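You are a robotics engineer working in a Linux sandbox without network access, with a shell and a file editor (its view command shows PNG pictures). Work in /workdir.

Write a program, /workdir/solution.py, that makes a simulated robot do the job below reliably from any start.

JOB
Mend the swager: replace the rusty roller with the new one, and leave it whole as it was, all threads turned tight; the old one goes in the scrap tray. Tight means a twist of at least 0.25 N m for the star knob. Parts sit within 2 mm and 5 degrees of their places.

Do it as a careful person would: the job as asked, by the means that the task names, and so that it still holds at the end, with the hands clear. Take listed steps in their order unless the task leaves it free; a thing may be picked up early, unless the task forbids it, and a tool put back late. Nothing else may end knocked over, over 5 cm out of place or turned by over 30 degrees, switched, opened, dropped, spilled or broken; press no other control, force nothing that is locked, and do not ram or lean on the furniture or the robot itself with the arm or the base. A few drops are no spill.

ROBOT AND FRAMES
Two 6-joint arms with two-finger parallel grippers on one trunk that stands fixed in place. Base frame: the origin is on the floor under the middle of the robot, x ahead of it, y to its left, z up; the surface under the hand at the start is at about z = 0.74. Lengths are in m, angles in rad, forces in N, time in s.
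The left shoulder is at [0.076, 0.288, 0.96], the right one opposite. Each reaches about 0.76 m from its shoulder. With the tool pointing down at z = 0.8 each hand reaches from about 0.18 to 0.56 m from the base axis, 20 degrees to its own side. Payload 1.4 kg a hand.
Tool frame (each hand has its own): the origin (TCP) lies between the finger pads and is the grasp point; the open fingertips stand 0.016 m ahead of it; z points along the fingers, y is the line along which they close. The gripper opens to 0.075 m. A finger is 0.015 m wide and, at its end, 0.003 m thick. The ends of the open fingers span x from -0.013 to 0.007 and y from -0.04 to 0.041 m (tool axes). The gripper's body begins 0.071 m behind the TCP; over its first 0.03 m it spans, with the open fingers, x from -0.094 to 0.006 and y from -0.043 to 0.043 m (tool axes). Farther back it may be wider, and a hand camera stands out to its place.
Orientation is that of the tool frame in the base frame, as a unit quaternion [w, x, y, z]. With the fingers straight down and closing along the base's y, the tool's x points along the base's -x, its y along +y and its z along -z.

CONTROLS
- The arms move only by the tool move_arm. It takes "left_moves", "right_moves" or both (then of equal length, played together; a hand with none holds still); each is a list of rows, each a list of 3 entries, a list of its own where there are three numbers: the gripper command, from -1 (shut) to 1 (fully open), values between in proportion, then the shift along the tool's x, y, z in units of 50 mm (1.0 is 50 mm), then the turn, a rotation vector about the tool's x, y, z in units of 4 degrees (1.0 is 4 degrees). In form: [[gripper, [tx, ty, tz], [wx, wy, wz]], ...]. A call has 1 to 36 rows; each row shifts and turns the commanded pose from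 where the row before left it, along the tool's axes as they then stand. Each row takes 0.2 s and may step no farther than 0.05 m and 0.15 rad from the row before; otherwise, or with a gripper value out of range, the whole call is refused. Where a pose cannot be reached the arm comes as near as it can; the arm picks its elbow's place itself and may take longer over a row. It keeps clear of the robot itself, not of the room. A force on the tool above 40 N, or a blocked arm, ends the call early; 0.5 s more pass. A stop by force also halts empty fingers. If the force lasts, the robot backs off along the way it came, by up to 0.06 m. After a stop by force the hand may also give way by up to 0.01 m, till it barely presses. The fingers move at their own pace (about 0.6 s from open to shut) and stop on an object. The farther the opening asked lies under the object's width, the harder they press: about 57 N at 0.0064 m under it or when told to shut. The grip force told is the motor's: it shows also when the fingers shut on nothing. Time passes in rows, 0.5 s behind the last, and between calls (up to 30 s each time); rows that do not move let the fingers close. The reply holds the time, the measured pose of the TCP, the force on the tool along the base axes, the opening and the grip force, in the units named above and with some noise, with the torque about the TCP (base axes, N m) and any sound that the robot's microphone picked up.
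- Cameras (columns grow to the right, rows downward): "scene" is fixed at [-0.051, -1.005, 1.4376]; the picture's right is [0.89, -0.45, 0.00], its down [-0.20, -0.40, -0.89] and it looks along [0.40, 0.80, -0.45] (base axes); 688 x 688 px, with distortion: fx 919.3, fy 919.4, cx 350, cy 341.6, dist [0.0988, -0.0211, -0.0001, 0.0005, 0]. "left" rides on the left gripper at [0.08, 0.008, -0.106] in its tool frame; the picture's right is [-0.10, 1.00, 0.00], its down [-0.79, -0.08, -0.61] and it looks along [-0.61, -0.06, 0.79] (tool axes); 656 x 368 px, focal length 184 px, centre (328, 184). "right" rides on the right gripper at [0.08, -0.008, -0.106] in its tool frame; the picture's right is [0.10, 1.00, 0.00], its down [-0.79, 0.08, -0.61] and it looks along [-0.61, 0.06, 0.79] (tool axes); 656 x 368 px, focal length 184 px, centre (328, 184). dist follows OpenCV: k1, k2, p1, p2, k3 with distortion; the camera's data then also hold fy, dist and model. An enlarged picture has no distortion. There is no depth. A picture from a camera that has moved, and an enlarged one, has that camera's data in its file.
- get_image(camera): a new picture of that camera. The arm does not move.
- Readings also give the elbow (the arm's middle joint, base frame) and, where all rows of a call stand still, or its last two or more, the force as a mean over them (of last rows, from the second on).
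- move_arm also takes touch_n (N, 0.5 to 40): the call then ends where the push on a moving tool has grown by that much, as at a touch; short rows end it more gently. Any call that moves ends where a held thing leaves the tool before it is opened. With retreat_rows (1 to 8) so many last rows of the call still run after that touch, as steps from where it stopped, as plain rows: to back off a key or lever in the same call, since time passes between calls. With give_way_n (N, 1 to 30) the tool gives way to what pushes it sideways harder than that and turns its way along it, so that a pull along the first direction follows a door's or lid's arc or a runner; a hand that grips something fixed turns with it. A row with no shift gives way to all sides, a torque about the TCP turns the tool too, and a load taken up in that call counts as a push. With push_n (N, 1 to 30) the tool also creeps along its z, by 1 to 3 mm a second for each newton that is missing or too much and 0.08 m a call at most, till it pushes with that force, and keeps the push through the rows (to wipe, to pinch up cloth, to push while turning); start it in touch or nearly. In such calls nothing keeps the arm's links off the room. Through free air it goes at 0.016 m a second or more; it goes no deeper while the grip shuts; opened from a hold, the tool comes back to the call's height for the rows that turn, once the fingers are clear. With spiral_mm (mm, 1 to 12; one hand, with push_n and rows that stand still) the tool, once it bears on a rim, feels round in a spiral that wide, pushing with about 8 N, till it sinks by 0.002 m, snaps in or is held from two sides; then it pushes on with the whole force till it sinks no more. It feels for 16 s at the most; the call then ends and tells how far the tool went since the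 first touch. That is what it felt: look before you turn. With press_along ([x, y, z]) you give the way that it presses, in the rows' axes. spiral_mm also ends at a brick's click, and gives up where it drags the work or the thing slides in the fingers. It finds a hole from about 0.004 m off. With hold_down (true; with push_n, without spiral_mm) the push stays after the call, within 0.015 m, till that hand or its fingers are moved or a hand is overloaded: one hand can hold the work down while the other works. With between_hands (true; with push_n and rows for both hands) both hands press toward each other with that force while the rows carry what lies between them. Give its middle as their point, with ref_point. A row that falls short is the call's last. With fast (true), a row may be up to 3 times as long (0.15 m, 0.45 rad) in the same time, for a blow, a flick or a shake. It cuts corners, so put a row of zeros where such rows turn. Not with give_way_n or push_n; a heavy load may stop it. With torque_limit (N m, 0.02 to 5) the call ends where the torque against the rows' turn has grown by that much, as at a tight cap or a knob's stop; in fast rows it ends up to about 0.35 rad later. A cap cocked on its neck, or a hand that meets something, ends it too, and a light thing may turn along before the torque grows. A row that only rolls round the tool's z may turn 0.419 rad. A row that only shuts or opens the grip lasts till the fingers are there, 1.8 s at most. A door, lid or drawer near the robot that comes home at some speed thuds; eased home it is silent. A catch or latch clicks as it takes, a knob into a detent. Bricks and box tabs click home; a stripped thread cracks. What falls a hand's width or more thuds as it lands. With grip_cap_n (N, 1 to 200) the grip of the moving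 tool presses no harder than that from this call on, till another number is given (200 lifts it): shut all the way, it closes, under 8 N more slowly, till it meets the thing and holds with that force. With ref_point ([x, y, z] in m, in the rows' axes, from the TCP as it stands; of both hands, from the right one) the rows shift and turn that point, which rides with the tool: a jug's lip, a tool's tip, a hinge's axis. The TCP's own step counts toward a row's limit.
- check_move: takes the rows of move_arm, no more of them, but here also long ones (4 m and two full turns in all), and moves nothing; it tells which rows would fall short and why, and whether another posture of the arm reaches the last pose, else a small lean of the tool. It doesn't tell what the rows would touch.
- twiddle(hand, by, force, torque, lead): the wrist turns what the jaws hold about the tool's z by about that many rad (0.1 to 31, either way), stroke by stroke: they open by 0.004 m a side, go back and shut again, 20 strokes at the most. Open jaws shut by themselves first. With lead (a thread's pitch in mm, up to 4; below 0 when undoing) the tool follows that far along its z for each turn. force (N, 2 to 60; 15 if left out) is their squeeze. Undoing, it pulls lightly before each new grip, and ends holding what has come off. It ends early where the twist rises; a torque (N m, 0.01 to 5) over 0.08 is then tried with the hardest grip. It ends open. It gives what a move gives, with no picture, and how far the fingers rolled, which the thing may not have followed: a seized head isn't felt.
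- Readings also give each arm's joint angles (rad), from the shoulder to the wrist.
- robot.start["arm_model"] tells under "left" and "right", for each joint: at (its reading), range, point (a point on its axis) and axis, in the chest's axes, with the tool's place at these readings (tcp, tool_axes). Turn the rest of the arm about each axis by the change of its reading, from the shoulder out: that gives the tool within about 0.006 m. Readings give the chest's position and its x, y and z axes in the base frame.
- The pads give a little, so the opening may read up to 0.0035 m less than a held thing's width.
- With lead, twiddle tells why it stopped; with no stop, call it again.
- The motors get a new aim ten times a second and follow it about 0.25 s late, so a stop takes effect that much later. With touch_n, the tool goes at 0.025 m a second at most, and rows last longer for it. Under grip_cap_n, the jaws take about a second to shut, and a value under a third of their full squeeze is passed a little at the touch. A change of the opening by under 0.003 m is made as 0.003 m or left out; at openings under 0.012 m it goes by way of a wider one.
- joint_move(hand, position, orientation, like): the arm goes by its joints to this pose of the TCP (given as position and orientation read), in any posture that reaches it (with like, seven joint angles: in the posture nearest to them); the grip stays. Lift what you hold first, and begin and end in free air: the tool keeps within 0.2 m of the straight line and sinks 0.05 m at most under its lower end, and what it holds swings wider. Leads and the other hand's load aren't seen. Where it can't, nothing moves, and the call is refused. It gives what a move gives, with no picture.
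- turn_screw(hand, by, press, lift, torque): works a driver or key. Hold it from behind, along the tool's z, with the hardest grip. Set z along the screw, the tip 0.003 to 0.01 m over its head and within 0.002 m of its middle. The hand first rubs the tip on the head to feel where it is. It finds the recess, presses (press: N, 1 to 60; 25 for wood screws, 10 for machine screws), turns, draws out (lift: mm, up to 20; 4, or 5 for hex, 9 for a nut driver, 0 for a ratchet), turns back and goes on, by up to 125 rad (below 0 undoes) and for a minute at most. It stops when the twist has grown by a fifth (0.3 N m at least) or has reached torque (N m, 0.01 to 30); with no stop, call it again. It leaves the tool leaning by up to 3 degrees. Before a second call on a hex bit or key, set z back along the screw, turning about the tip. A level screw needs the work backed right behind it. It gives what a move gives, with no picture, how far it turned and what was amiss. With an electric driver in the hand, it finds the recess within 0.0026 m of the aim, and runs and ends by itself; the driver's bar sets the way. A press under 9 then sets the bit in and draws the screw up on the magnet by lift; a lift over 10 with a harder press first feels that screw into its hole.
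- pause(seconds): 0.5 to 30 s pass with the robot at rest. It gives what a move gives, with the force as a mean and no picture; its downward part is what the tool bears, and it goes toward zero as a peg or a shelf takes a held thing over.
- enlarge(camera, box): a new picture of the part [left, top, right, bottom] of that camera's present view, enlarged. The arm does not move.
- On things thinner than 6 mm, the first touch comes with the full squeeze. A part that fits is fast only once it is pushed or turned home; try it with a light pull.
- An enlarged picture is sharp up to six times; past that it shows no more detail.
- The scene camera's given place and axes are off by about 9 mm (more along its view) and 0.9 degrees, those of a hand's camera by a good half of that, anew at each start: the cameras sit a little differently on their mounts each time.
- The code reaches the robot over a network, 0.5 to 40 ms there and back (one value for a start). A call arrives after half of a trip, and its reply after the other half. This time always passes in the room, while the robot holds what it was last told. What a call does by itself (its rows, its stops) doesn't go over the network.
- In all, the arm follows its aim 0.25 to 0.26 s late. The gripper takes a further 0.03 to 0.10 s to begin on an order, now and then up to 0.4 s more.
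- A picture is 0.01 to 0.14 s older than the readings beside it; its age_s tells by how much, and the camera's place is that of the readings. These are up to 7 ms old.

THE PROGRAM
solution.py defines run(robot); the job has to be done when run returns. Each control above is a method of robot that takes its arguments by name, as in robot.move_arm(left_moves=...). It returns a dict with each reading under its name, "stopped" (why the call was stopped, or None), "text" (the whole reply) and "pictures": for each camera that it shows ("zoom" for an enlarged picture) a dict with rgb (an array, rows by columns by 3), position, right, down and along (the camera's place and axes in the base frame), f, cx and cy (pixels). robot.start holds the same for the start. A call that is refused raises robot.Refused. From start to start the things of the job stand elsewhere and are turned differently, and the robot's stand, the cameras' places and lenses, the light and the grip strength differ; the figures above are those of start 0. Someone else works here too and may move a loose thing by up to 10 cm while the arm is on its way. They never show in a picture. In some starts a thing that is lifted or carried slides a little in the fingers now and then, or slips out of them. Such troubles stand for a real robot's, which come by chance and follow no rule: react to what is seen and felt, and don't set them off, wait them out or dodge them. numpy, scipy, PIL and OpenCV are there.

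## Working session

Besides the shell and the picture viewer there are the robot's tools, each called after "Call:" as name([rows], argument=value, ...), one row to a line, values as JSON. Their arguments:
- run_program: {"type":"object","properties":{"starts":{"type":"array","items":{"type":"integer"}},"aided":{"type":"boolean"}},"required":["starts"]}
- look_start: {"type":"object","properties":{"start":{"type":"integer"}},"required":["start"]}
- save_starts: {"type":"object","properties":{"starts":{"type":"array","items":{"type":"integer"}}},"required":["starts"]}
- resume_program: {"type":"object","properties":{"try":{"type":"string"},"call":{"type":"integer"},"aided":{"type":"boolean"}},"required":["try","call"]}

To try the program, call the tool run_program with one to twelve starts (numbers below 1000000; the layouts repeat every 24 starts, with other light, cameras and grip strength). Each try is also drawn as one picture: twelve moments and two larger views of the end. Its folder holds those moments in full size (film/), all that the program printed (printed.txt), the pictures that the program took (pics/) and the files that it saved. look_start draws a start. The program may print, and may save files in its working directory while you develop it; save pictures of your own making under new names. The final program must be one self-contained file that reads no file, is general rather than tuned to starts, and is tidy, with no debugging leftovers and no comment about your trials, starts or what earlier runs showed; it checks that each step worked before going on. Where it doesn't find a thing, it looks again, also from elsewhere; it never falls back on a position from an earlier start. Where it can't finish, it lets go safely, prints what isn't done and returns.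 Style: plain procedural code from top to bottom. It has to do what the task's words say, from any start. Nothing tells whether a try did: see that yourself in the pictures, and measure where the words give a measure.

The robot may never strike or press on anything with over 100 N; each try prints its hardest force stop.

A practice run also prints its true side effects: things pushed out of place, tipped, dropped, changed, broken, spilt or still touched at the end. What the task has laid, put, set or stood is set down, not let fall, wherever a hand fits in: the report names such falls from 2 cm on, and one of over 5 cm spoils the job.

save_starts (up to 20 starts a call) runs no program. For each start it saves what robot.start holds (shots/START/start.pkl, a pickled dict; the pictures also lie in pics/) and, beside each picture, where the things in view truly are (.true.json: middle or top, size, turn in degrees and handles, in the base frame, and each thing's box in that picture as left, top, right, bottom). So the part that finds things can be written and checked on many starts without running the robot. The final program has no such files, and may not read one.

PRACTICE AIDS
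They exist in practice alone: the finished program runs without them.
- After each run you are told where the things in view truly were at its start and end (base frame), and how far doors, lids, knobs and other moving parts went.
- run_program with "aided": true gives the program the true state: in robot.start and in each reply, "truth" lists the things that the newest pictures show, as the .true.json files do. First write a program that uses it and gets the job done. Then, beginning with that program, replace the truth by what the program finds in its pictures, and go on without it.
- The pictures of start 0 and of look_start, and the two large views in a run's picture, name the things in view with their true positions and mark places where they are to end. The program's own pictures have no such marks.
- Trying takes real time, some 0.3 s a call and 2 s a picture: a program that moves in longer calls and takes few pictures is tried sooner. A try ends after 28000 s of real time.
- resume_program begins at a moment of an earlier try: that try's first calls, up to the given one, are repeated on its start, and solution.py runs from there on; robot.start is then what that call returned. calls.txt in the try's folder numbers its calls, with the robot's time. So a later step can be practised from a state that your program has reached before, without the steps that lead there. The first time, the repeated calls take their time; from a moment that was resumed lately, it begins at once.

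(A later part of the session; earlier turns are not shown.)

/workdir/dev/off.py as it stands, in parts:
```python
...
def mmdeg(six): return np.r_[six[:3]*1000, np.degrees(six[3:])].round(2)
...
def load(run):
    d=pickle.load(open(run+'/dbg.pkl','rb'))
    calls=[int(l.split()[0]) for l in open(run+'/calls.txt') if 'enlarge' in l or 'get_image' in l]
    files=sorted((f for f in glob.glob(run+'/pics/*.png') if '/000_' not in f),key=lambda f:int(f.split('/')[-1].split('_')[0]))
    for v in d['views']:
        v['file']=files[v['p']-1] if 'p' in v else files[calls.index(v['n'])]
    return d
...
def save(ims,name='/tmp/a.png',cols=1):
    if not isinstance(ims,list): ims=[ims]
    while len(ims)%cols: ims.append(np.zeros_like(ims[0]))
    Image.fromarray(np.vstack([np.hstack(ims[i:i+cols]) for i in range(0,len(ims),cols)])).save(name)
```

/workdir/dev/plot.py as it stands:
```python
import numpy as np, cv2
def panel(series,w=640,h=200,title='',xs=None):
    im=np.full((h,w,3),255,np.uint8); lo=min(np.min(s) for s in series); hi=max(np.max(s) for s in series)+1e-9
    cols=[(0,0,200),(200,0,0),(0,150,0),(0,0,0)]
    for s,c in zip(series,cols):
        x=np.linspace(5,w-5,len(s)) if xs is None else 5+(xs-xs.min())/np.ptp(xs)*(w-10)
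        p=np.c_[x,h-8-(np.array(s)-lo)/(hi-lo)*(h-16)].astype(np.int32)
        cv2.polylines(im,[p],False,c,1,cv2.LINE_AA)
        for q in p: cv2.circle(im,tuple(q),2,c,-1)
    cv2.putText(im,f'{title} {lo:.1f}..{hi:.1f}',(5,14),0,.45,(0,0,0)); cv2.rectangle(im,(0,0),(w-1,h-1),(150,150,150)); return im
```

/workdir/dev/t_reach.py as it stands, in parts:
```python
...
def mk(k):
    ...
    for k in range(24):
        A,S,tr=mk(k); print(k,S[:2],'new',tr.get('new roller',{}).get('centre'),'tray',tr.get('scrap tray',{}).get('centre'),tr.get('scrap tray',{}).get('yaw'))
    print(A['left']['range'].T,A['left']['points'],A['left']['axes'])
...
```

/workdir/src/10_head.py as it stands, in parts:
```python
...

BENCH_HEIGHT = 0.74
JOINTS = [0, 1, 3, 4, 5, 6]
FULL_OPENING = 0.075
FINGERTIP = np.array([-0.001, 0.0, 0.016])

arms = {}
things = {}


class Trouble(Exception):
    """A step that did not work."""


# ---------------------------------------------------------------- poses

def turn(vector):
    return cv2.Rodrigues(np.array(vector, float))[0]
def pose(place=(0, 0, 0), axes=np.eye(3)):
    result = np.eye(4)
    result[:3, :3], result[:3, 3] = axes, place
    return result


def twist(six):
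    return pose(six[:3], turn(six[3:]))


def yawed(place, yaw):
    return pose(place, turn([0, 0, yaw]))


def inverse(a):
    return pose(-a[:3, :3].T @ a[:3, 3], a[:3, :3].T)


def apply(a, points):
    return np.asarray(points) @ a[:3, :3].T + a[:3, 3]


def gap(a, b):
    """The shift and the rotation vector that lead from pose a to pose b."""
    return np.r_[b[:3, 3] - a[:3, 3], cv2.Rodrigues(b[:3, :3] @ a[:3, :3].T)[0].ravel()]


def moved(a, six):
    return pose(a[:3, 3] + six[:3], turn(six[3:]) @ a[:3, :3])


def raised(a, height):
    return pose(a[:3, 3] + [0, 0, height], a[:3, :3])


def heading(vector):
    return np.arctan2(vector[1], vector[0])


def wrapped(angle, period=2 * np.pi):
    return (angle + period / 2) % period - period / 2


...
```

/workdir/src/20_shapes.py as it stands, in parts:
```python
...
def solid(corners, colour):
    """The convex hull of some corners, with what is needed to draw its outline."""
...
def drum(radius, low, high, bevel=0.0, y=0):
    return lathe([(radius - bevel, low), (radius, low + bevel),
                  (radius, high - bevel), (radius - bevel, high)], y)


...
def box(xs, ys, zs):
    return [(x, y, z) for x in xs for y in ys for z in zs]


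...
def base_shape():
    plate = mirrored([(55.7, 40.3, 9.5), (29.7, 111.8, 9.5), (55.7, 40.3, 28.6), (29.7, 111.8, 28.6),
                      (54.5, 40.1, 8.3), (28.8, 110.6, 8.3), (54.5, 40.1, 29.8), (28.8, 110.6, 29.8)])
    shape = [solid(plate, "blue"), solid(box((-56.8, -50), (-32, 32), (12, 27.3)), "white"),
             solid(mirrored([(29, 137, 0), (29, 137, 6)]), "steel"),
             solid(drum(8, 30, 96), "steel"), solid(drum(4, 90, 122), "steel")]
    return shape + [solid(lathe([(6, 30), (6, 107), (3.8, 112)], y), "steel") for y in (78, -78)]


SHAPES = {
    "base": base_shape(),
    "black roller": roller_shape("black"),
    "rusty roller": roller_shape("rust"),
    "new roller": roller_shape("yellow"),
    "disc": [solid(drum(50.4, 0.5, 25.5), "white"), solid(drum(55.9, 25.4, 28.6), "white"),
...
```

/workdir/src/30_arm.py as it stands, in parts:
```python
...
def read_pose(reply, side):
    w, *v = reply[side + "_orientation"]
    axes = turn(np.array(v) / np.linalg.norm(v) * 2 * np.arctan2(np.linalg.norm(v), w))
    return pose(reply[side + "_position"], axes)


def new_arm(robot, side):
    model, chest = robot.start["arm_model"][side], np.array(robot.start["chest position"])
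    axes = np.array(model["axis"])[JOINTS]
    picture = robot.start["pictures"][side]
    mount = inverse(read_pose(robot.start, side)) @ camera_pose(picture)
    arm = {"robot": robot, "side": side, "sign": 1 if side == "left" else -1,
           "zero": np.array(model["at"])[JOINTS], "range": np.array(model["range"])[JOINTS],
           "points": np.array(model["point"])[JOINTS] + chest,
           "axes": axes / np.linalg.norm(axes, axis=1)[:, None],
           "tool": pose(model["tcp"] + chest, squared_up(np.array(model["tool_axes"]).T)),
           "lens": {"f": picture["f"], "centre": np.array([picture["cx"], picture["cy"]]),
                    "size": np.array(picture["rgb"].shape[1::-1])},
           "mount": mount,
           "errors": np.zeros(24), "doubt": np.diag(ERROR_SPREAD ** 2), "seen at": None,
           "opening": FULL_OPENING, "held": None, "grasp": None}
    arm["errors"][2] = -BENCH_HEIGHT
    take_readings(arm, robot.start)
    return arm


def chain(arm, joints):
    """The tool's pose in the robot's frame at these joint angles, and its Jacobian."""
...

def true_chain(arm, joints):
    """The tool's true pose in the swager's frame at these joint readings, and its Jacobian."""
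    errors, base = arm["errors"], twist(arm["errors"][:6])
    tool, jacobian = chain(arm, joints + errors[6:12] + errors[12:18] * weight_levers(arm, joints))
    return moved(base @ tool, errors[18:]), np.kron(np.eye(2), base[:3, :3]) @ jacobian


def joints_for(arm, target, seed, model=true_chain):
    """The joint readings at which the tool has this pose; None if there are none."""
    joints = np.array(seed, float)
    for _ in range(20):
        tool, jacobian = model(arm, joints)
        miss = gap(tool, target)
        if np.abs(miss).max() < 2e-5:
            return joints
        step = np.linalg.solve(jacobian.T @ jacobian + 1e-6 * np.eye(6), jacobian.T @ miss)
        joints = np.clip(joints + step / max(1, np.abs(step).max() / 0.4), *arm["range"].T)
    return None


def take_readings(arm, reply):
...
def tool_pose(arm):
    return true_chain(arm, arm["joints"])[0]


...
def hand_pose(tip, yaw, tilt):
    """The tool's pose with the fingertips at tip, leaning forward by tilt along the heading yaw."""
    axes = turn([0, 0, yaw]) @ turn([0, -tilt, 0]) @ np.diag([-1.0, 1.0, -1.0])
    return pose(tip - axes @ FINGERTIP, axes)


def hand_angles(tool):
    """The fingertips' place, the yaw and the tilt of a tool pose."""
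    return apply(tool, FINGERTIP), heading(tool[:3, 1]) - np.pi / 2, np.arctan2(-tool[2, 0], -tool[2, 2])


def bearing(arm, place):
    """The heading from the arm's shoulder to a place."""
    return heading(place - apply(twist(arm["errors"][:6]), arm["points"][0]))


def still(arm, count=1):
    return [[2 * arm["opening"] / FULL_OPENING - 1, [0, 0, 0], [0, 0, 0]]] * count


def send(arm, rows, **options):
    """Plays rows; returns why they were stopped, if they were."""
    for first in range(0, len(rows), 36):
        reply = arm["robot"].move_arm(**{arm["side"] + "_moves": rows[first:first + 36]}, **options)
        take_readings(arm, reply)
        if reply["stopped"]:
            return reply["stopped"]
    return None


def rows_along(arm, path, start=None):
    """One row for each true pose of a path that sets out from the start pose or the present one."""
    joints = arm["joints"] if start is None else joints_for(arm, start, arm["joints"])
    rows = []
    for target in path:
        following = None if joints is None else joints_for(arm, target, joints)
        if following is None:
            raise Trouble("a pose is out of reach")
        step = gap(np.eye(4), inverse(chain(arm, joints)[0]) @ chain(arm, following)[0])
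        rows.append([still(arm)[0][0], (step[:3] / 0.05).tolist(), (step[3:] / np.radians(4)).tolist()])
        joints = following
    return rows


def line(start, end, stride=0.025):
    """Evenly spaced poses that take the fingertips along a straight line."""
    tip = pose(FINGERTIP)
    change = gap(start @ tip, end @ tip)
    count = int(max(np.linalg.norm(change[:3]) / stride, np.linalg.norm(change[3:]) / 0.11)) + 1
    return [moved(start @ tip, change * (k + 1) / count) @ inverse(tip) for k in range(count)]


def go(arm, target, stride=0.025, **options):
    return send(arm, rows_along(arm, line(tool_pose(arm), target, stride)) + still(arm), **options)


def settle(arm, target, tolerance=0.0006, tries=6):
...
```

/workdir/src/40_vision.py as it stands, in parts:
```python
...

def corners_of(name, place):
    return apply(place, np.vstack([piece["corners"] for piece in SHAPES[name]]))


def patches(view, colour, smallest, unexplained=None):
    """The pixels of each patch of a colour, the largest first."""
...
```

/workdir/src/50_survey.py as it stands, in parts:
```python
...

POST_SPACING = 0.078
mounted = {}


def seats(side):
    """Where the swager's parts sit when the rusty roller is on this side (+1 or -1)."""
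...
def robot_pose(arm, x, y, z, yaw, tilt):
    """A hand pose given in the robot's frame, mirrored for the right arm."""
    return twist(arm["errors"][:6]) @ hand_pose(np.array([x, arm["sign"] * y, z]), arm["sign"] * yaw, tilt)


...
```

View /tmp/a.png

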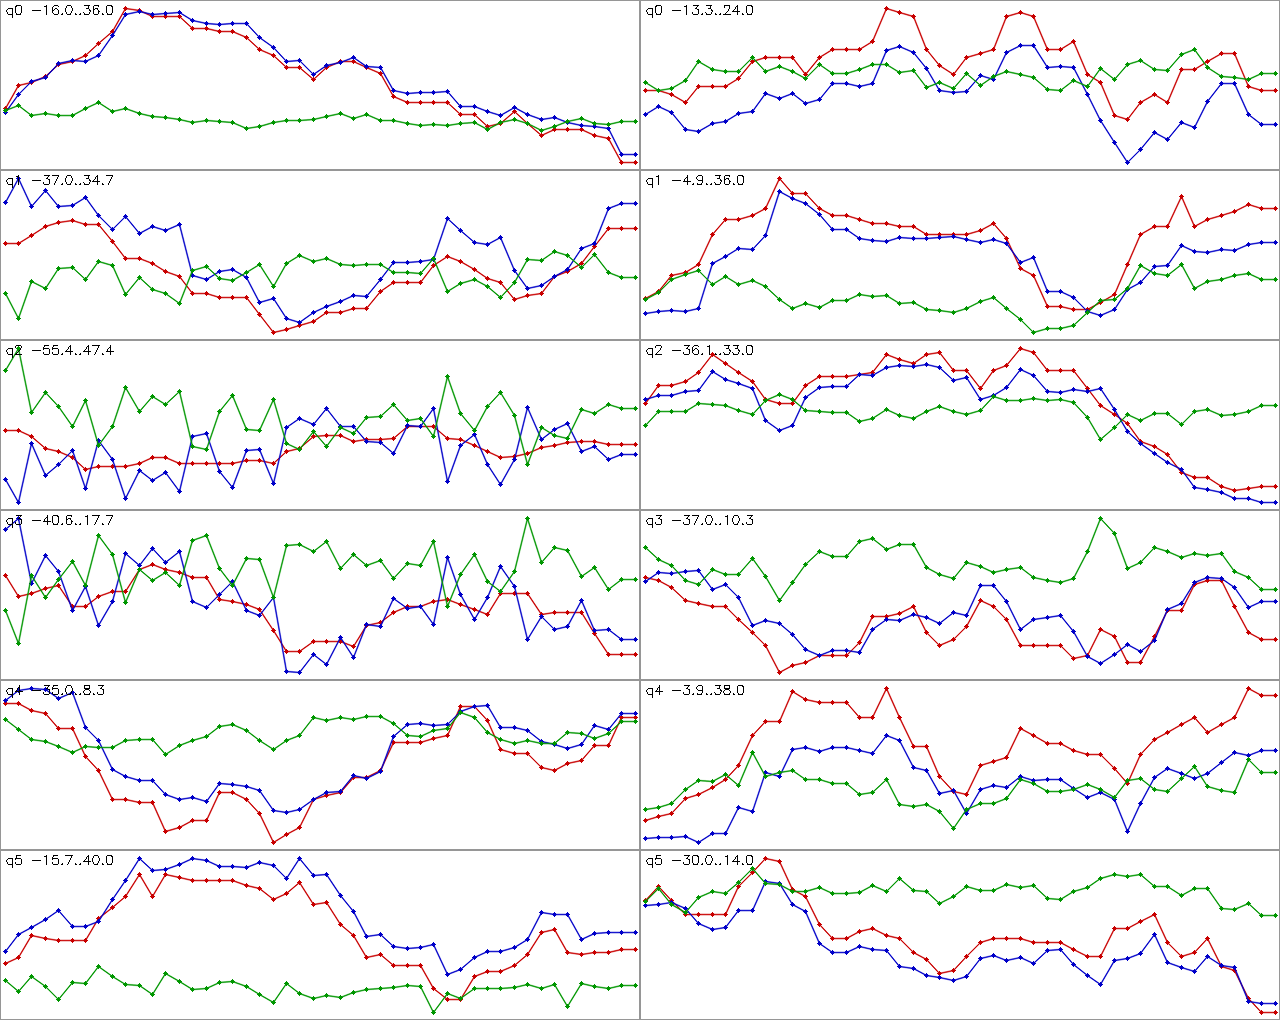

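```bash
cd /workdir/dev; python - <<'EOF'
from off import *
from plot import *
d=pickle.load(open('../runs/012_start5/dbg.pkl','rb')); S=pickle.loads(d['state']); arm=S['arms']['left']
r=np.load('../runs/012_start5/rec.npy')
C=d['calls']; raw=np.array([np.array(c[2]['left_joint angles'])[JOINTS] for c in C])
print(C[3][2]['text']); print(C[3][2]['left_position'],C[3][2]['left_orientation'])
print(raw[0])
idx=list(range(1,49))+list(range(50,98))
E=np.array([mmdeg(gap(chain(arm,raw[i])[0],read_pose(C[i][2],'left'))) for i in idx]); print(E[:48].mean(0),E[:48].std(0),E[48:].mean(0),E[48:].std(0))
out=[]
for a,b in ((0,0),(48,49)):
    q0=joints_for(arm,read_pose(C[b][2],'left'),raw[b],chain)
    e=np.array([mmdeg(gap(chain(arm,q0+r[a+k,:6])[0],read_pose(C[b+1+k][2],'left'))) for k in range(48)])
    c=np.array([mmdeg(gap(chain(arm,q0)[0],chain(arm,q0+r[a+k,:6])[0])) for k in range(48)])
    print(e.std(0), np.diff(e,axis=0).std(0))
    out.append(np.vstack([panel([r[a:a+48,j]*1000,(raw[b+1:b+49,j]-raw[b,j])*1000],title=f'q{j}',h=130) for j in range(5)]+[panel([c[:,j],c[:,j]+e[:,j]],title='xyz'[j],h=130) for j in range(3)]))
cv2.imwrite('/tmp/a.png',np.hstack(out))
EOF
```

```text
clock: 398.5
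left_position: [0.476, -0.0094, 0.9245]
left_orientation: [0.224, -0.221, 0.948, 0.042]
left_ft_force: [0.6, -0.4, 0.3]
left_ft_torque: [0.01, 0.0, -0.01]
left_width: 0.041
left_grasp_force: 50.1
left_joint angles: [0.696, 0.983, 0.0, 0.595, 1.349, 1.979, 1.11]
left_elbow: [0.244, 0.1462, 1.107]
right_position: [0.2668, -0.4027, 1.0161]
right_orientation: [0.05, 0.004, 0.999, 0.0]
right_ft_force: [-0.3, 0.2, 0.0]
right_ft_torque: [-0.01, 0.01, 0.01]
right_width: 0.075
right_grasp_force: 0.1
right_joint angles: [-0.414, -0.079, 0.0, 1.745, 1.384, 1.532, -0.403]
right_elbow: [0.0589, -0.3002, 1.2231]
left joints allow a turn about the tool's z of: [0.175, -0.873]
chest position: [0.0001, 0.0001, 0.9601]
chest axes: [[1.0, 0.0, 0.0], [0.0, 1.0, 0.0], [0.0, 0.0, 1.0]]
[0.476, -0.0094, 0.9245] [0.224, -0.221, 0.948, 0.042]
[0.69 0.96 0.61 1.36 1.97 1.1 ]
[-0.14 -0.09 -0.11  0.01  0.02 -0.01] [0.26 0.31 0.36 0.07 0.06 0.06] [-0.16 -0.12 -0.17  0.    0.01  0.  ] [0.27 0.25 0.27 0.06 0.06 0.09]
[0.92 1.05 2.13 0.24 0.2  0.15] [0.68 0.76 2.31 0.23 0.21 0.2 ]
[0.85 0.7  1.52 0.25 0.23 0.15] [0.79 0.82 0.88 0.19 0.17 0.15]
```

View /tmp/a.png

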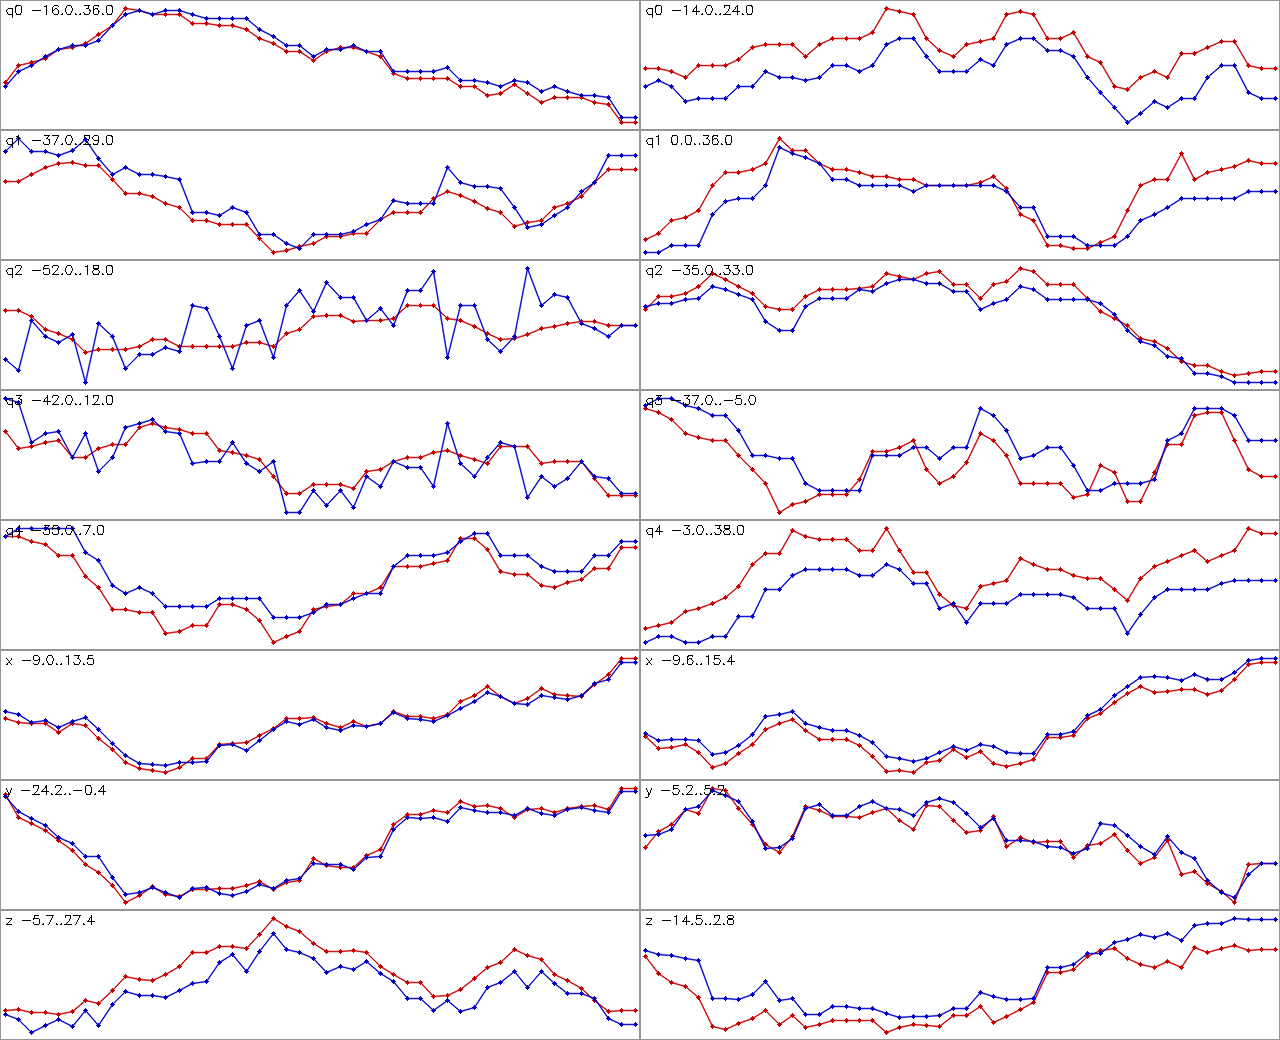

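```bash
cd /workdir; python - <<'EOF'
s=open('src/30_arm.py').read()
i=s.index('def still(arm')
s=s[:i]+'''def still(arm, count=1):
    return [[2 * arm["opening"] / FULL_OPENING - 1, [0, 0, 0], [0, 0, 0]]] * count


def send(arm, rows, **options):
    """Plays rows; returns why they were stopped, if they were."""
    for first in range(0, len(rows), 36):
        reply = arm["robot"].move_arm(**{arm["side"] + "_moves": rows[first:first + 36]}, **options)
        take_readings(arm, reply)
        if reply["stopped"] or "push_n" in options:
            arm["aim"] = arm["joints"]
        if arm["held"] and arm["width"] < PARTS[arm["held"]]["width"] / 2:
            name, arm["held"] = arm["held"], None
            things[name] = tool_pose(arm) @ arm["grasp"]
            raise Astray("the %s slipped out of the fingers" % name)
        if reply["stopped"]:
            return reply["stopped"]
    return None


def follow(arm, path, **options):
    """Leads the aim through true poses. In contact the tool stays behind its aim and presses."""
    rows, joints = [], arm["aim"]
    for target in path:
        following = joints_for(arm, target, joints)
        if following is None:
            if target is path[-1]:
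                raise Trouble("a pose is out of reach")
            continue
        whole = gap(chain(arm, joints)[0], chain(arm, following)[0])
        count = int(max(np.linalg.norm(whole[:3]) / 0.045, np.linalg.norm(whole[3:]) / 0.145)) + 1
        tools = [chain(arm, between)[0] for between in np.linspace(joints, following, count + 1)]
        for before, after in zip(tools, tools[1:]):
            step = gap(np.eye(4), inverse(before) @ after)
            rows.append([still(arm)[0][0], (step[:3] / 0.05).tolist(), (step[3:] / np.radians(4)).tolist()])
        joints = following
    arm["aim"] = joints
    return send(arm, rows + still(arm), **options)


def aimed_pose(arm):
    return true_chain(arm, arm["aim"])[0]


def line(start, end, stride):
    """Evenly spaced poses that take the fingertips along a straight line."""
    tip = pose(FINGERTIP)
    change = gap(start @ tip, end @ tip)
    count = int(max(np.linalg.norm(change[:3]) / stride, np.linalg.norm(change[3:]) / 0.11)) + 1
    return [moved(start @ tip, change * (k + 1) / count) @ inverse(tip) for k in range(count)]


def go(arm, target, stride=0.02, **options):
    return follow(arm, line(aimed_pose(arm), target, stride), **options)


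def settle(arm, target, tolerance=0.001, tries=4):
    """Corrects the soft joints' lag in free air until the tool stands at the target."""
    for attempt in range(tries):
        miss = gap(tool_pose(arm) @ pose(FINGERTIP), target @ pose(FINGERTIP))
        if np.linalg.norm(miss * [1, 1, 0.5, 0.05, 0.05, 0.05]) < tolerance:
            break
        arm["aim"] = arm["joints"]
        go(arm, moved(tool_pose(arm), gap(tool_pose(arm), target) * (1.0 if attempt < 2 else 0.7)))
    arm["aim"] = arm["joints"]


def set_fingers(arm, opening):
    arm["opening"] = float(np.clip(opening, 0, FULL_OPENING))
    send(arm, still(arm, 1))


'''
s=s.replace('''    take_readings(arm, robot.start)
''','''    take_readings(arm, robot.start)
    arm["aim"] = arm["joints"]
''')
open('src/30_arm.py','w').write(s)

s=open('src/10_head.py').read()
s=s.replace('''arms = {}
things = {}
''','''arms = {}
things = {}
mounted = {}
''').replace('''    """A step that did not work."""
''','''    """A step that did not work."""


class Astray(Trouble):
    """A thing is not where it was thought to be."""
''')
open('src/10_head.py','w').write(s)

s=open('src/20_shapes.py').read()
s=s.replace('solid(drum(4, 90, 122), "steel")','solid(drum(4.9, 90, 122), "steel")')
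s=s.rstrip()+'''


def part(colour, grip, width, entry, period=0.0):
    return {"colour": colour, "grip": np.array(grip) / 1000, "width": width / 1000,
            "entry": entry / 1000, "period": period}


# For each part: its colour, where the fingertips go and how wide it is there, the height of the
# post that it slides onto, and the turn that maps it onto itself (none for round parts).
PARTS = {
    "knob": part("red", (0, 0, 12), 41, 122, np.pi / 3),
    "bar": part("yellow", (-14, 0, 3.5), 31.8, 122, np.pi),
    "collar": part("orange", (0, 0, 14), 23.7, 112),
    "spacer": part("black", (0, 0, 4), 31.6, 122),
    "disc": part("white", (0, 0, 32.5), 36, 122),
    "rusty roller": part("rust", (0, 0, 7), 52, 112),
    "new roller": part("yellow", (0, 0, 7), 52, 112),
}


'''
open('src/20_shapes.py','w').write(s)
s=open('src/50_survey.py').read()
s=s.replace("mounted = {}\n","")
open('src/50_survey.py','w').write(s)
EOF
cat > src/35_plan.py <<'EOF'
# ---------------------------------------------------------------- planning

CELL = 0.0025
MAP_ORIGIN = np.array([-0.7, -0.9])
MAP_SIZE = np.array([480, 720])
STAND = np.array(box((-0.3, 0.172), (-0.44, 0.44), [0.86]))
TILTS = np.arange(0.1, 0.95, 0.1)


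def corners_of(name, place):
    return apply(place, np.vstack([piece["corners"] for piece in SHAPES[name]]))


def fill(shape, step):
    """Points all over and throughout a shape."""
    points = []
    for piece in shape:
        low, high = piece["corners"].min(0), piece["corners"].max(0)
        grid = np.array(box(*[np.linspace(a, b, int((b - a) / step) + 2) for a, b in zip(low, high)]))
        inside = (grid @ piece["planes"][:, :3].T + piece["planes"][:, 3] < 1e-6).all(1)
        points += [grid[inside], piece["corners"]]
    return np.vstack(points)


FILLED = {name: fill(shape, 0.007) for name, shape in SHAPES.items()}
HAND_BODY = fill([solid(box((12, -98), (-58, 58), (-55, -100)), "black"),
                  solid(box((50, 110), (-36, 36), (-88, -140)), "black")], 0.012)


def hand_points(opening):
    apart = np.array([0, opening / 2, 0])
    return np.vstack([FILLED["finger+"] + apart, FILLED["finger-"] - apart, HAND_BODY])


def cells(points):
    return np.clip(((points[:, :2] - MAP_ORIGIN) / CELL).astype(np.int32), 0, MAP_SIZE - 1)


def height_map(margin, without=()):
    """The height of whatever stands at each spot of the bench or within the margin of it."""
    blocks = [apply(place, piece["corners"]) for name, place in things.items() if name not in without
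              for piece in SHAPES[name]]
    blocks.append(apply(robot_frame(arms["left"]), STAND))
    heights = np.zeros(MAP_SIZE[::-1], np.float32)
    for corners in sorted(blocks, key=lambda corners: corners[:, 2].max()):
        cv2.fillConvexPoly(heights, cv2.convexHull(cells(corners)), float(corners[:, 2].max()))
    width = 2 * int(margin / CELL) + 1
    return cv2.dilate(heights, cv2.getStructuringElement(cv2.MORPH_ELLIPSE, (width, width)))


def headroom(heights, points):
    """How far the lowest of these points stays above what lies under it."""
    columns, rows = cells(points).T
    return (points[:, 2] - heights[rows, columns]).min()


def strain(arm, tool):
    """How awkward a pose is for the arm: a nearly stretched elbow trembles. Infinite if out of reach."""
    target = inverse(robot_frame(arm)) @ tool
    swing = heading(target[:3, 3] - arm["points"][0])
    roll = wrapped(hand_angles(target)[1] - swing)
    seed = [arm["zero"][0] * 0 - swing, 0.5, 1.4, 0.9, np.pi / 2, roll]
    joints = joints_for(arm, target, seed, chain, 8) if abs(roll) < 1.85 else None
    if joints is None or joints[2] < 0.6 or np.abs(joints - arm["range"].T).min() < 0.1:
        return np.inf
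    return 4 * max(0, 1.2 - joints[2]) ** 2 + max(0, joints[2] - 2.2) ** 2 + 0.12 * roll ** 2


def grasp_at(name, tilt):
    """A part's pose in the tool's frame when it is held with this tilt of the hand."""
    return inverse(hand_pose(PARTS[name]["grip"], 0, tilt))


def opening_for(name):
    return min(PARTS[name]["width"] + 0.022, FULL_OPENING)


def headings(name, place):
    """The headings from which a part at this place looks the same."""
    period = PARTS[name]["period"] or np.pi / 9
    return wrapped(heading(place[:, 0]) + np.arange(0, 2 * np.pi - 0.01, period))


def clear_height(name, place):
    """How far a part has to rise from a place to come free."""
    on_post = np.abs(wrapped(place[1, 3], POST_SPACING)) < 0.005 and np.hypot(place[0, 3], place[1, 3] / 15) < 0.008
    return max(PARTS[name]["entry"] - place[2, 3], 0) + 0.008 if on_post and place[2, 3] > 0.03 else 0.02


def best_pose(arm, name, grasp, place, maps):
    """The cost and the tool pose of the easiest way to hold a part at a place with this grasp."""
    points, best = hand_points(opening_for(name)), (np.inf, None)
    for yaw in headings(name, place):
        tool = yawed(place[:3, 3], yaw) @ inverse(grasp)
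        if abs(wrapped(yaw - bearing(arm, place[:3, 3]))) > 1.8:
            continue
        tight, wide = (headroom(heights, apply(tool, points)) for heights in maps)
        if tight > -0.001:
            cost = 0.3 * (wide < -0.001) + strain(arm, raised(tool, clear_height(name, place)))
            if cost < best[0] and strain(arm, tool) < np.inf:
                best = cost, tool
    return best


def maps_for(name, *others):
    return [height_map(margin, (name,) + others) for margin in (0.005, 0.015)]


def plan(name, source, goal=None, sides=("left", "right")):
    """The cost, arm and tool pose of the easiest way to take a part so that it can go to a goal."""
    here, there = maps_for(name), maps_for(name, "tray")
    best = np.inf, None, None
    for tilt in sorted(TILTS, key=lambda tilt: abs(tilt - 0.4)):
        for side in sides:
            grasp, cost = grasp_at(name, tilt), 3 * (tilt - 0.35) ** 2
            if cost < best[0]:
                taking, tool = best_pose(arms[side], name, grasp, source, here)
                cost += taking
            if cost < best[0] and goal is not None:
                cost += best_pose(arms[side], name, grasp, goal, there)[0]
            if cost < best[0]:
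                best = cost, arms[side], tool
    return best


def parking_places(arm, name, source, goal):
    """Free places on the bench in front of the leaflet, the handiest first."""
    free = cv2.distanceTransform((height_map(0, (name,)) == 0).astype(np.uint8), cv2.DIST_L2, 5) * CELL
    rated = []
    for x in np.arange(-0.2, 0.021, 0.02):
        for y in np.arange(-0.44, 0.441, 0.02):
            spot = np.array([x, y, 0])
            for offset in (0, -0.6, 0.6, -1.2, 1.2) if name == "bar" else (0,):
                place = yawed(spot, bearing(arm, spot) + offset)
                corners = corners_of(name, place)
                columns, rows = cells(corners).T
                room = free[rows, columns].min()
                near_roller = "new roller" in things and name != "new roller" and things["new roller"][2, 3] < 0.02
                crowding = max(0, 0.15 - np.linalg.norm(corners - things["new roller"][:3, 3], axis=1).min()) if near_roller else 0
                if room > 0.028 and corners[:, 0].min() > -0.225 and corners[:, 0].max() < 0.06:
                    way = np.linalg.norm(spot - source[:3, 3]) + np.linalg.norm(spot - goal[:3, 3])
                    rated.append((way + 4 * max(0, 0.05 - room) + 3 * crowding + 0.02 * abs(offset), len(rated), place))
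    return [place for _, _, place in sorted(rated)]


def parking_pose(arm, name, grasp, source, goal, refused=()):
    """A tool pose that stands a part on the bench where it can be fetched for its goal."""
    maps = maps_for(name)
    for limit in (0.35, 1.5):
        for place in parking_places(arm, name, source, goal):
            if any(np.linalg.norm(place[:2, 3] - spot[:2]) < 0.06 for spot in refused):
                continue
            cost, tool = best_pose(arm, name, grasp, place, maps)
            if cost < limit and plan(name, tool @ grasp, goal)[1]:
                return tool
    raise Trouble("there is no room on the bench for the " + name)


def travel(arm, target):
    """Takes the hand to a pose in free air, arching over whatever stands in the way."""
    start = aimed_pose(arm)
    ends = np.array([np.r_[tip, wrapped(yaw), tilt] for tip, yaw, tilt in map(hand_angles, (start, target))])
    count = int(max(np.linalg.norm(ends[1, :3] - ends[0, :3]) / 0.03, np.abs(ends[1, 3:] - ends[0, 3:]).max() / 0.12)) + 2
    path = [hand_pose(stage[:3], *stage[3:]) for stage in np.linspace(*ends, count)]
    points = hand_points(arm["width"])
    if arm["held"]:
        points = np.vstack([points, apply(arm["grasp"], FILLED[arm["held"]])])
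    heights = height_map(0.015)
    lifts = np.array([max(0.012 - headroom(heights, apply(tool, points)), 0) for tool in path])
    lifts = np.minimum(np.maximum.accumulate(lifts), np.maximum.accumulate(lifts[::-1])[::-1])
    lifts = np.maximum(lifts, np.maximum(np.r_[lifts[1:], 0], np.r_[0, lifts[:-1]]))
    path = [raised(tool, lift) for tool, lift in zip(path, lifts)]
    if follow(arm, line(start, path[0], 0.02) + path[1:] + line(path[-1], target, 0.015)):
        raise Trouble("the %s hand met something on its way" % arm["side"])


EOF
python - <<'EOF'
s=open('/workdir/src/35_plan.py').read()
s=s.replace('arm["zero"][0] * 0 - swing','-swing')
open('/workdir/src/35_plan.py','w').write(s)
s=open('/workdir/src/40_vision.py').read()
s=s.replace('''def corners_of(name, place):
    return apply(place, np.vstack([piece["corners"] for piece in SHAPES[name]]))


''','')
open('/workdir/src/40_vision.py','w').write(s)
s=open('/workdir/src/30_arm.py').read()
s=s.replace("def joints_for(arm, target, seed, model=true_chain):","def joints_for(arm, target, seed, model=true_chain, steps=20):").replace("for _ in range(20):","for _ in range(steps):")
s=s.replace('''def true_chain(arm, joints):''','''def robot_frame(arm):
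    return twist(arm["errors"][:6])


def true_chain(arm, joints):''').replace('arm["errors"], twist(arm["errors"][:6])','arm["errors"], robot_frame(arm)').replace('apply(twist(arm["errors"][:6]), arm["points"][0])','apply(robot_frame(arm), arm["points"][0])')
open('/workdir/src/30_arm.py','w').write(s)
s=open('/workdir/src/50_survey.py').read()
s=s.replace('return twist(arm["errors"][:6]) @','return robot_frame(arm) @').replace("POST_SPACING = 0.078\n\n\n","")
open('/workdir/src/50_survey.py','w').write(s)
s=open('/workdir/src/10_head.py').read()
s=s.replace("BENCH_HEIGHT = 0.74\n","BENCH_HEIGHT = 0.74\nPOST_SPACING = 0.078\n")
open('/workdir/src/10_head.py','w').write(s)
EOF
cat > dev/t_plan.py <<'EOF'
import off,time,sys
from off import *
from t_reach import mk
def desc(arm,tool):
    tip,yaw,tilt=hand_angles(tool); return '%s(%d,%d) dy%.1f t%.1f'%(arm['side'][0],tip[0]*1000,tip[1]*1000,wrapped(yaw-bearing(arm,tip)),tilt)
ims=[]
for k in map(int,sys.argv[1:]) if sys.argv[1:] else range(24):
    A,S,tr=mk(k); arms.clear(); arms.update(A); things.clear(); things.update(seats(1),base=np.eye(4)); t=time.time()
    things['new roller']=pose(np.array(tr['new roller']['centre'])-S-[0,0,.012])
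    T=tr.get('scrap tray',dict(centre=[.4,-.3,.752],yaw=-90)); things['tray']=yawed(np.array(T['centre'])-S-[0,0,.012],np.radians(T['yaw']))
    goals=dict(seats(1)); goals['new roller']=goals['rusty roller']; goals['rusty roller']=raised(things['tray'],.004); out=[]
    def move(n,direct):
        c,arm,tool=plan(n,things[n],goals[n] if direct else None)
        if direct and c>2.5: move(n,False); c,arm,tool=plan(n,things[n],goals[n])
        yaw=hand_angles(tool)[1]; g=inverse(tool)@yawed(things[n][:3,3],yaw)
        to=best_pose(arm,n,g,goals[n],maps_for(n,'tray'))[1] if direct else parking_pose(arm,n,g,things[n],goals[n])
        out.append(f'{n[:5]} {c:.1f} {desc(arm,tool)}>{desc(arm,to)[1:]}'); things[n]=to@g
    try:
        for n in ('knob','bar','collar','spacer','disc'): move(n,False)
        move('rusty roller',True)
        H=height_map(0); im=cv2.cvtColor(np.clip(H*1500+60*(H>0),0,255).astype(np.uint8),cv2.COLOR_GRAY2RGB)[140:580,140:400].transpose(1,0,2)[::-1,::-1].copy(); cv2.putText(im,str(k),(5,20),0,.7,(255,255,0)); ims.append(im)
        for n in ('new roller','disc','spacer','collar','bar','knob'): move(n,True)
    except Exception as e: out.append('FAIL '+repr(e))
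    print(k,S[:2],'%.0fs'%(time.time()-t),' | '.join(out if sys.argv[1:] else [o for o in out if o[:3] in('rus','new','FAI') or float(o.split()[-6])>1]))
save(ims,cols=4 if len(ims)>3 else 1)
EOF
cd dev; python t_plan.py 5 8
```

```text
5 [0.48 0.  ] 2s knob 0.1 l(0,0) dy-0.4 t0.5>(-140,0) dy0.0 t0.5 | bar 0.3 l(0,14) dy-1.0 t0.5>(-142,33) dy-0.6 t0.5 | colla 0.0 l(0,78) dy0.1 t0.3>(-80,120) dy1.4 t0.3 | space 0.0 r(0,0) dy0.1 t0.4>(-80,-119) dy0.0 t0.4 | disc 0.1 l(0,0) dy-0.1 t0.5>(-140,220) dy-0.7 t0.5 | rusty 0.7 l(0,78) dy0.1 t0.8>(-111,-271) dy-0.0 t0.8 | new r 0.0 l(72,168) dy-0.1 t0.4>(0,77) dy0.1 t0.4 | disc 0.2 l(-140,220) dy-0.7 t0.5>(0,0) dy-0.1 t0.5 | space 0.0 r(-80,-119) dy0.0 t0.4>(0,0) dy0.1 t0.4 | colla 0.0 l(-80,120) dy-0.0 t0.4>(0,77) dy0.1 t0.4 | bar 0.6 l(-142,33) dy-0.6 t0.5>(0,13) dy-1.0 t0.5 | knob 0.1 l(-140,0) dy0.0 t0.5>(0,0) dy-0.4 t0.5
8 [ 0.43 -0.1 ] 3s knob 0.0 r(0,0) dy-0.5 t0.3>(-100,-119) dy-1.0 t0.3 | bar 0.2 r(0,-13) dy1.1 t0.3>(-122,26) dy0.6 t0.3 | colla 0.0 l(0,78) dy0.0 t0.4>(0,200) dy0.0 t0.4 | space 0.0 r(0,0) dy-0.1 t0.3>(-120,-199) dy1.0 t0.3 | disc 0.0 r(0,0) dy-0.1 t0.3>(-140,-399) dy-0.3 t0.3 | rusty 0.0 r(0,78) dy0.4 t0.3>(-11,-274) dy0.1 t0.3 | new r 0.6 r(111,37) dy0.9 t0.5>(0,78) dy-0.6 t0.5 | disc 0.0 r(-140,-399) dy-0.3 t0.3>(0,0) dy-0.1 t0.3 | space 0.2 r(-120,-199) dy1.0 t0.3>(0,0) dy-0.1 t0.3 | colla 0.0 l(0,200) dy0.0 t0.4>(0,77) dy0.0 t0.4 | bar 0.2 r(-122,26) dy0.6 t0.3>(0,-13) dy1.1 t0.3 | knob 0.2 r(-100,-119) dy-1.0 t0.3>(0,0) dy-0.5 t0.3
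```

```bash
cd /workdir/dev; python t_plan.py | cut -c1-220
```

```text
0 [0.48 0.  ] 43s FAIL Trouble('there is no room on the bench for the rusty roller')
1 [0.43 0.05] 1s rusty 0.2 l(0,78) dy0.1 t0.6>(-102,-284) dy0.0 t0.6 | new r 0.0 l(-17,214) dy0.1 t0.3>(0,78) dy0.1 t0.3
2 [0.48 0.1 ] 77s FAIL Trouble('there is no room on the bench for the rusty roller')
3 [0.43 0.  ] 57s FAIL Trouble('there is no room on the bench for the rusty roller')
4 [ 0.43 -0.05] 2s FAIL Trouble('there is no room on the bench for the disc')
5 [0.48 0.  ] 2s rusty 0.7 l(0,78) dy0.1 t0.8>(-111,-271) dy-0.0 t0.8 | new r 0.0 l(72,168) dy-0.1 t0.4>(0,77) dy0.1 t0.4
6 [0.48 0.  ] 3s rusty 0.0 l(0,78) dy0.1 t0.3>(-120,-39) dy0.0 t0.3 | rusty 0.0 r(-120,-39) dy-0.2 t0.3>(-5,-271) dy0.1 t0.3 | new r 0.0 l(-161,51) dy-0.3 t0.3>(0,77) dy0.1 t0.3
7 [0.48 0.1 ] 1s rusty 0.2 l(0,78) dy-0.1 t0.6>(-63,-274) dy-0.1 t0.6 | new r 0.2 l(-173,127) dy-0.8 t0.3>(0,78) dy-0.1 t0.3
8 [ 0.43 -0.1 ] 3s rusty 0.0 r(0,78) dy0.4 t0.3>(-11,-274) dy0.1 t0.3 | new r 0.6 r(111,37) dy0.9 t0.5>(0,78) dy-0.6 t0.5
9 [0.43 0.  ] 58s FAIL Trouble('there is no room on the bench for the rusty roller')
10 [0.43 0.  ] 13s rusty 0.0 l(0,78) dy-0.2 t0.4>(-160,-219) dy-0.3 t0.4 | rusty 0.3 r(-160,-219) dy0.9 t0.3>(-45,-303) dy-0.1 t0.3 | new r 0.1 l(-99,251) dy-0.2 t0.2>(0,78) dy0.2 t0.2
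11 [0.43 0.  ] 4s FAIL Trouble('there is no room on the bench for the disc')
12 [0.48 0.1 ] 1s rusty 0.1 l(0,78) dy-0.1 t0.5>(-75,-260) dy-0.1 t0.5 | new r 0.6 l(114,-18) dy-0.7 t0.6>(0,78) dy-0.1 t0.6
13 [ 0.43 -0.05] 1s FAIL Trouble('there is no room on the bench for the disc')
14 [ 0.43 -0.1 ] 1s rusty 0.0 r(0,78) dy0.4 t0.3>(73,-279) dy-0.1 t0.3 | new r 0.0 l(-102,205) dy-0.4 t0.4>(0,77) dy0.0 t0.4
15 [0.48 0.05] 1s rusty 0.0 l(0,78) dy0.0 t0.4>(-128,-192) dy-0.1 t0.4 | new r 0.0 l(28,207) dy0.1 t0.3>(0,78) dy0.0 t0.3
16 [0.48 0.1 ] 1s rusty 0.2 l(0,78) dy-0.1 t0.6>(-107,-301) dy0.0 t0.6 | new r 0.1 l(125,123) dy-0.2 t0.5>(0,78) dy-0.1 t0.5
17 [ 0.48 -0.05] 2s rusty 0.4 r(0,78) dy-0.7 t0.6>(-107,-204) dy-0.7 t0.6 | new r 0.0 l(30,212) dy-0.1 t0.4>(0,78) dy-0.1 t0.4
18 [ 0.43 -0.1 ] 2s rusty 0.1 r(0,78) dy0.4 t0.3>(-87,-217) dy0.2 t0.3 | new r 0.0 l(18,271) dy-0.0 t0.4>(0,77) dy0.0 t0.4
19 [0.43 0.1 ] 1s rusty 0.3 l(0,78) dy-0.0 t0.6>(49,-235) dy0.1 t0.6 | new r 0.3 l(-146,115) dy-1.0 t0.3>(0,77) dy-0.0 t0.3
20 [0.48 0.  ] 2s rusty 0.4 l(0,78) dy0.1 t0.7>(-93,-219) dy-0.2 t0.7 | new r 0.0 l(36,222) dy0.2 t0.3>(0,78) dy0.1 t0.3
21 [0.43 0.05] 1s rusty 0.6 l(0,78) dy0.1 t0.8>(-54,-301) dy-0.2 t0.8 | new r 0.2 l(-131,178) dy-0.8 t0.3>(0,77) dy0.1 t0.3
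22 [ 0.48 -0.1 ] 2s rusty 0.0 r(0,78) dy0.5 t0.4>(6,-319) dy0.2 t0.4 | new r 0.2 l(-135,303) dy-0.4 t0.4>(0,78) dy-0.0 t0.4
23 [0.48 0.  ] 2s rusty 1.8 l(0,78) dy0.1 t0.8>(-47,-242) dy0.5 t0.8 | new r 0.1 l(-93,-32) dy0.8 t0.4>(0,77) dy0.1 t0.4
```

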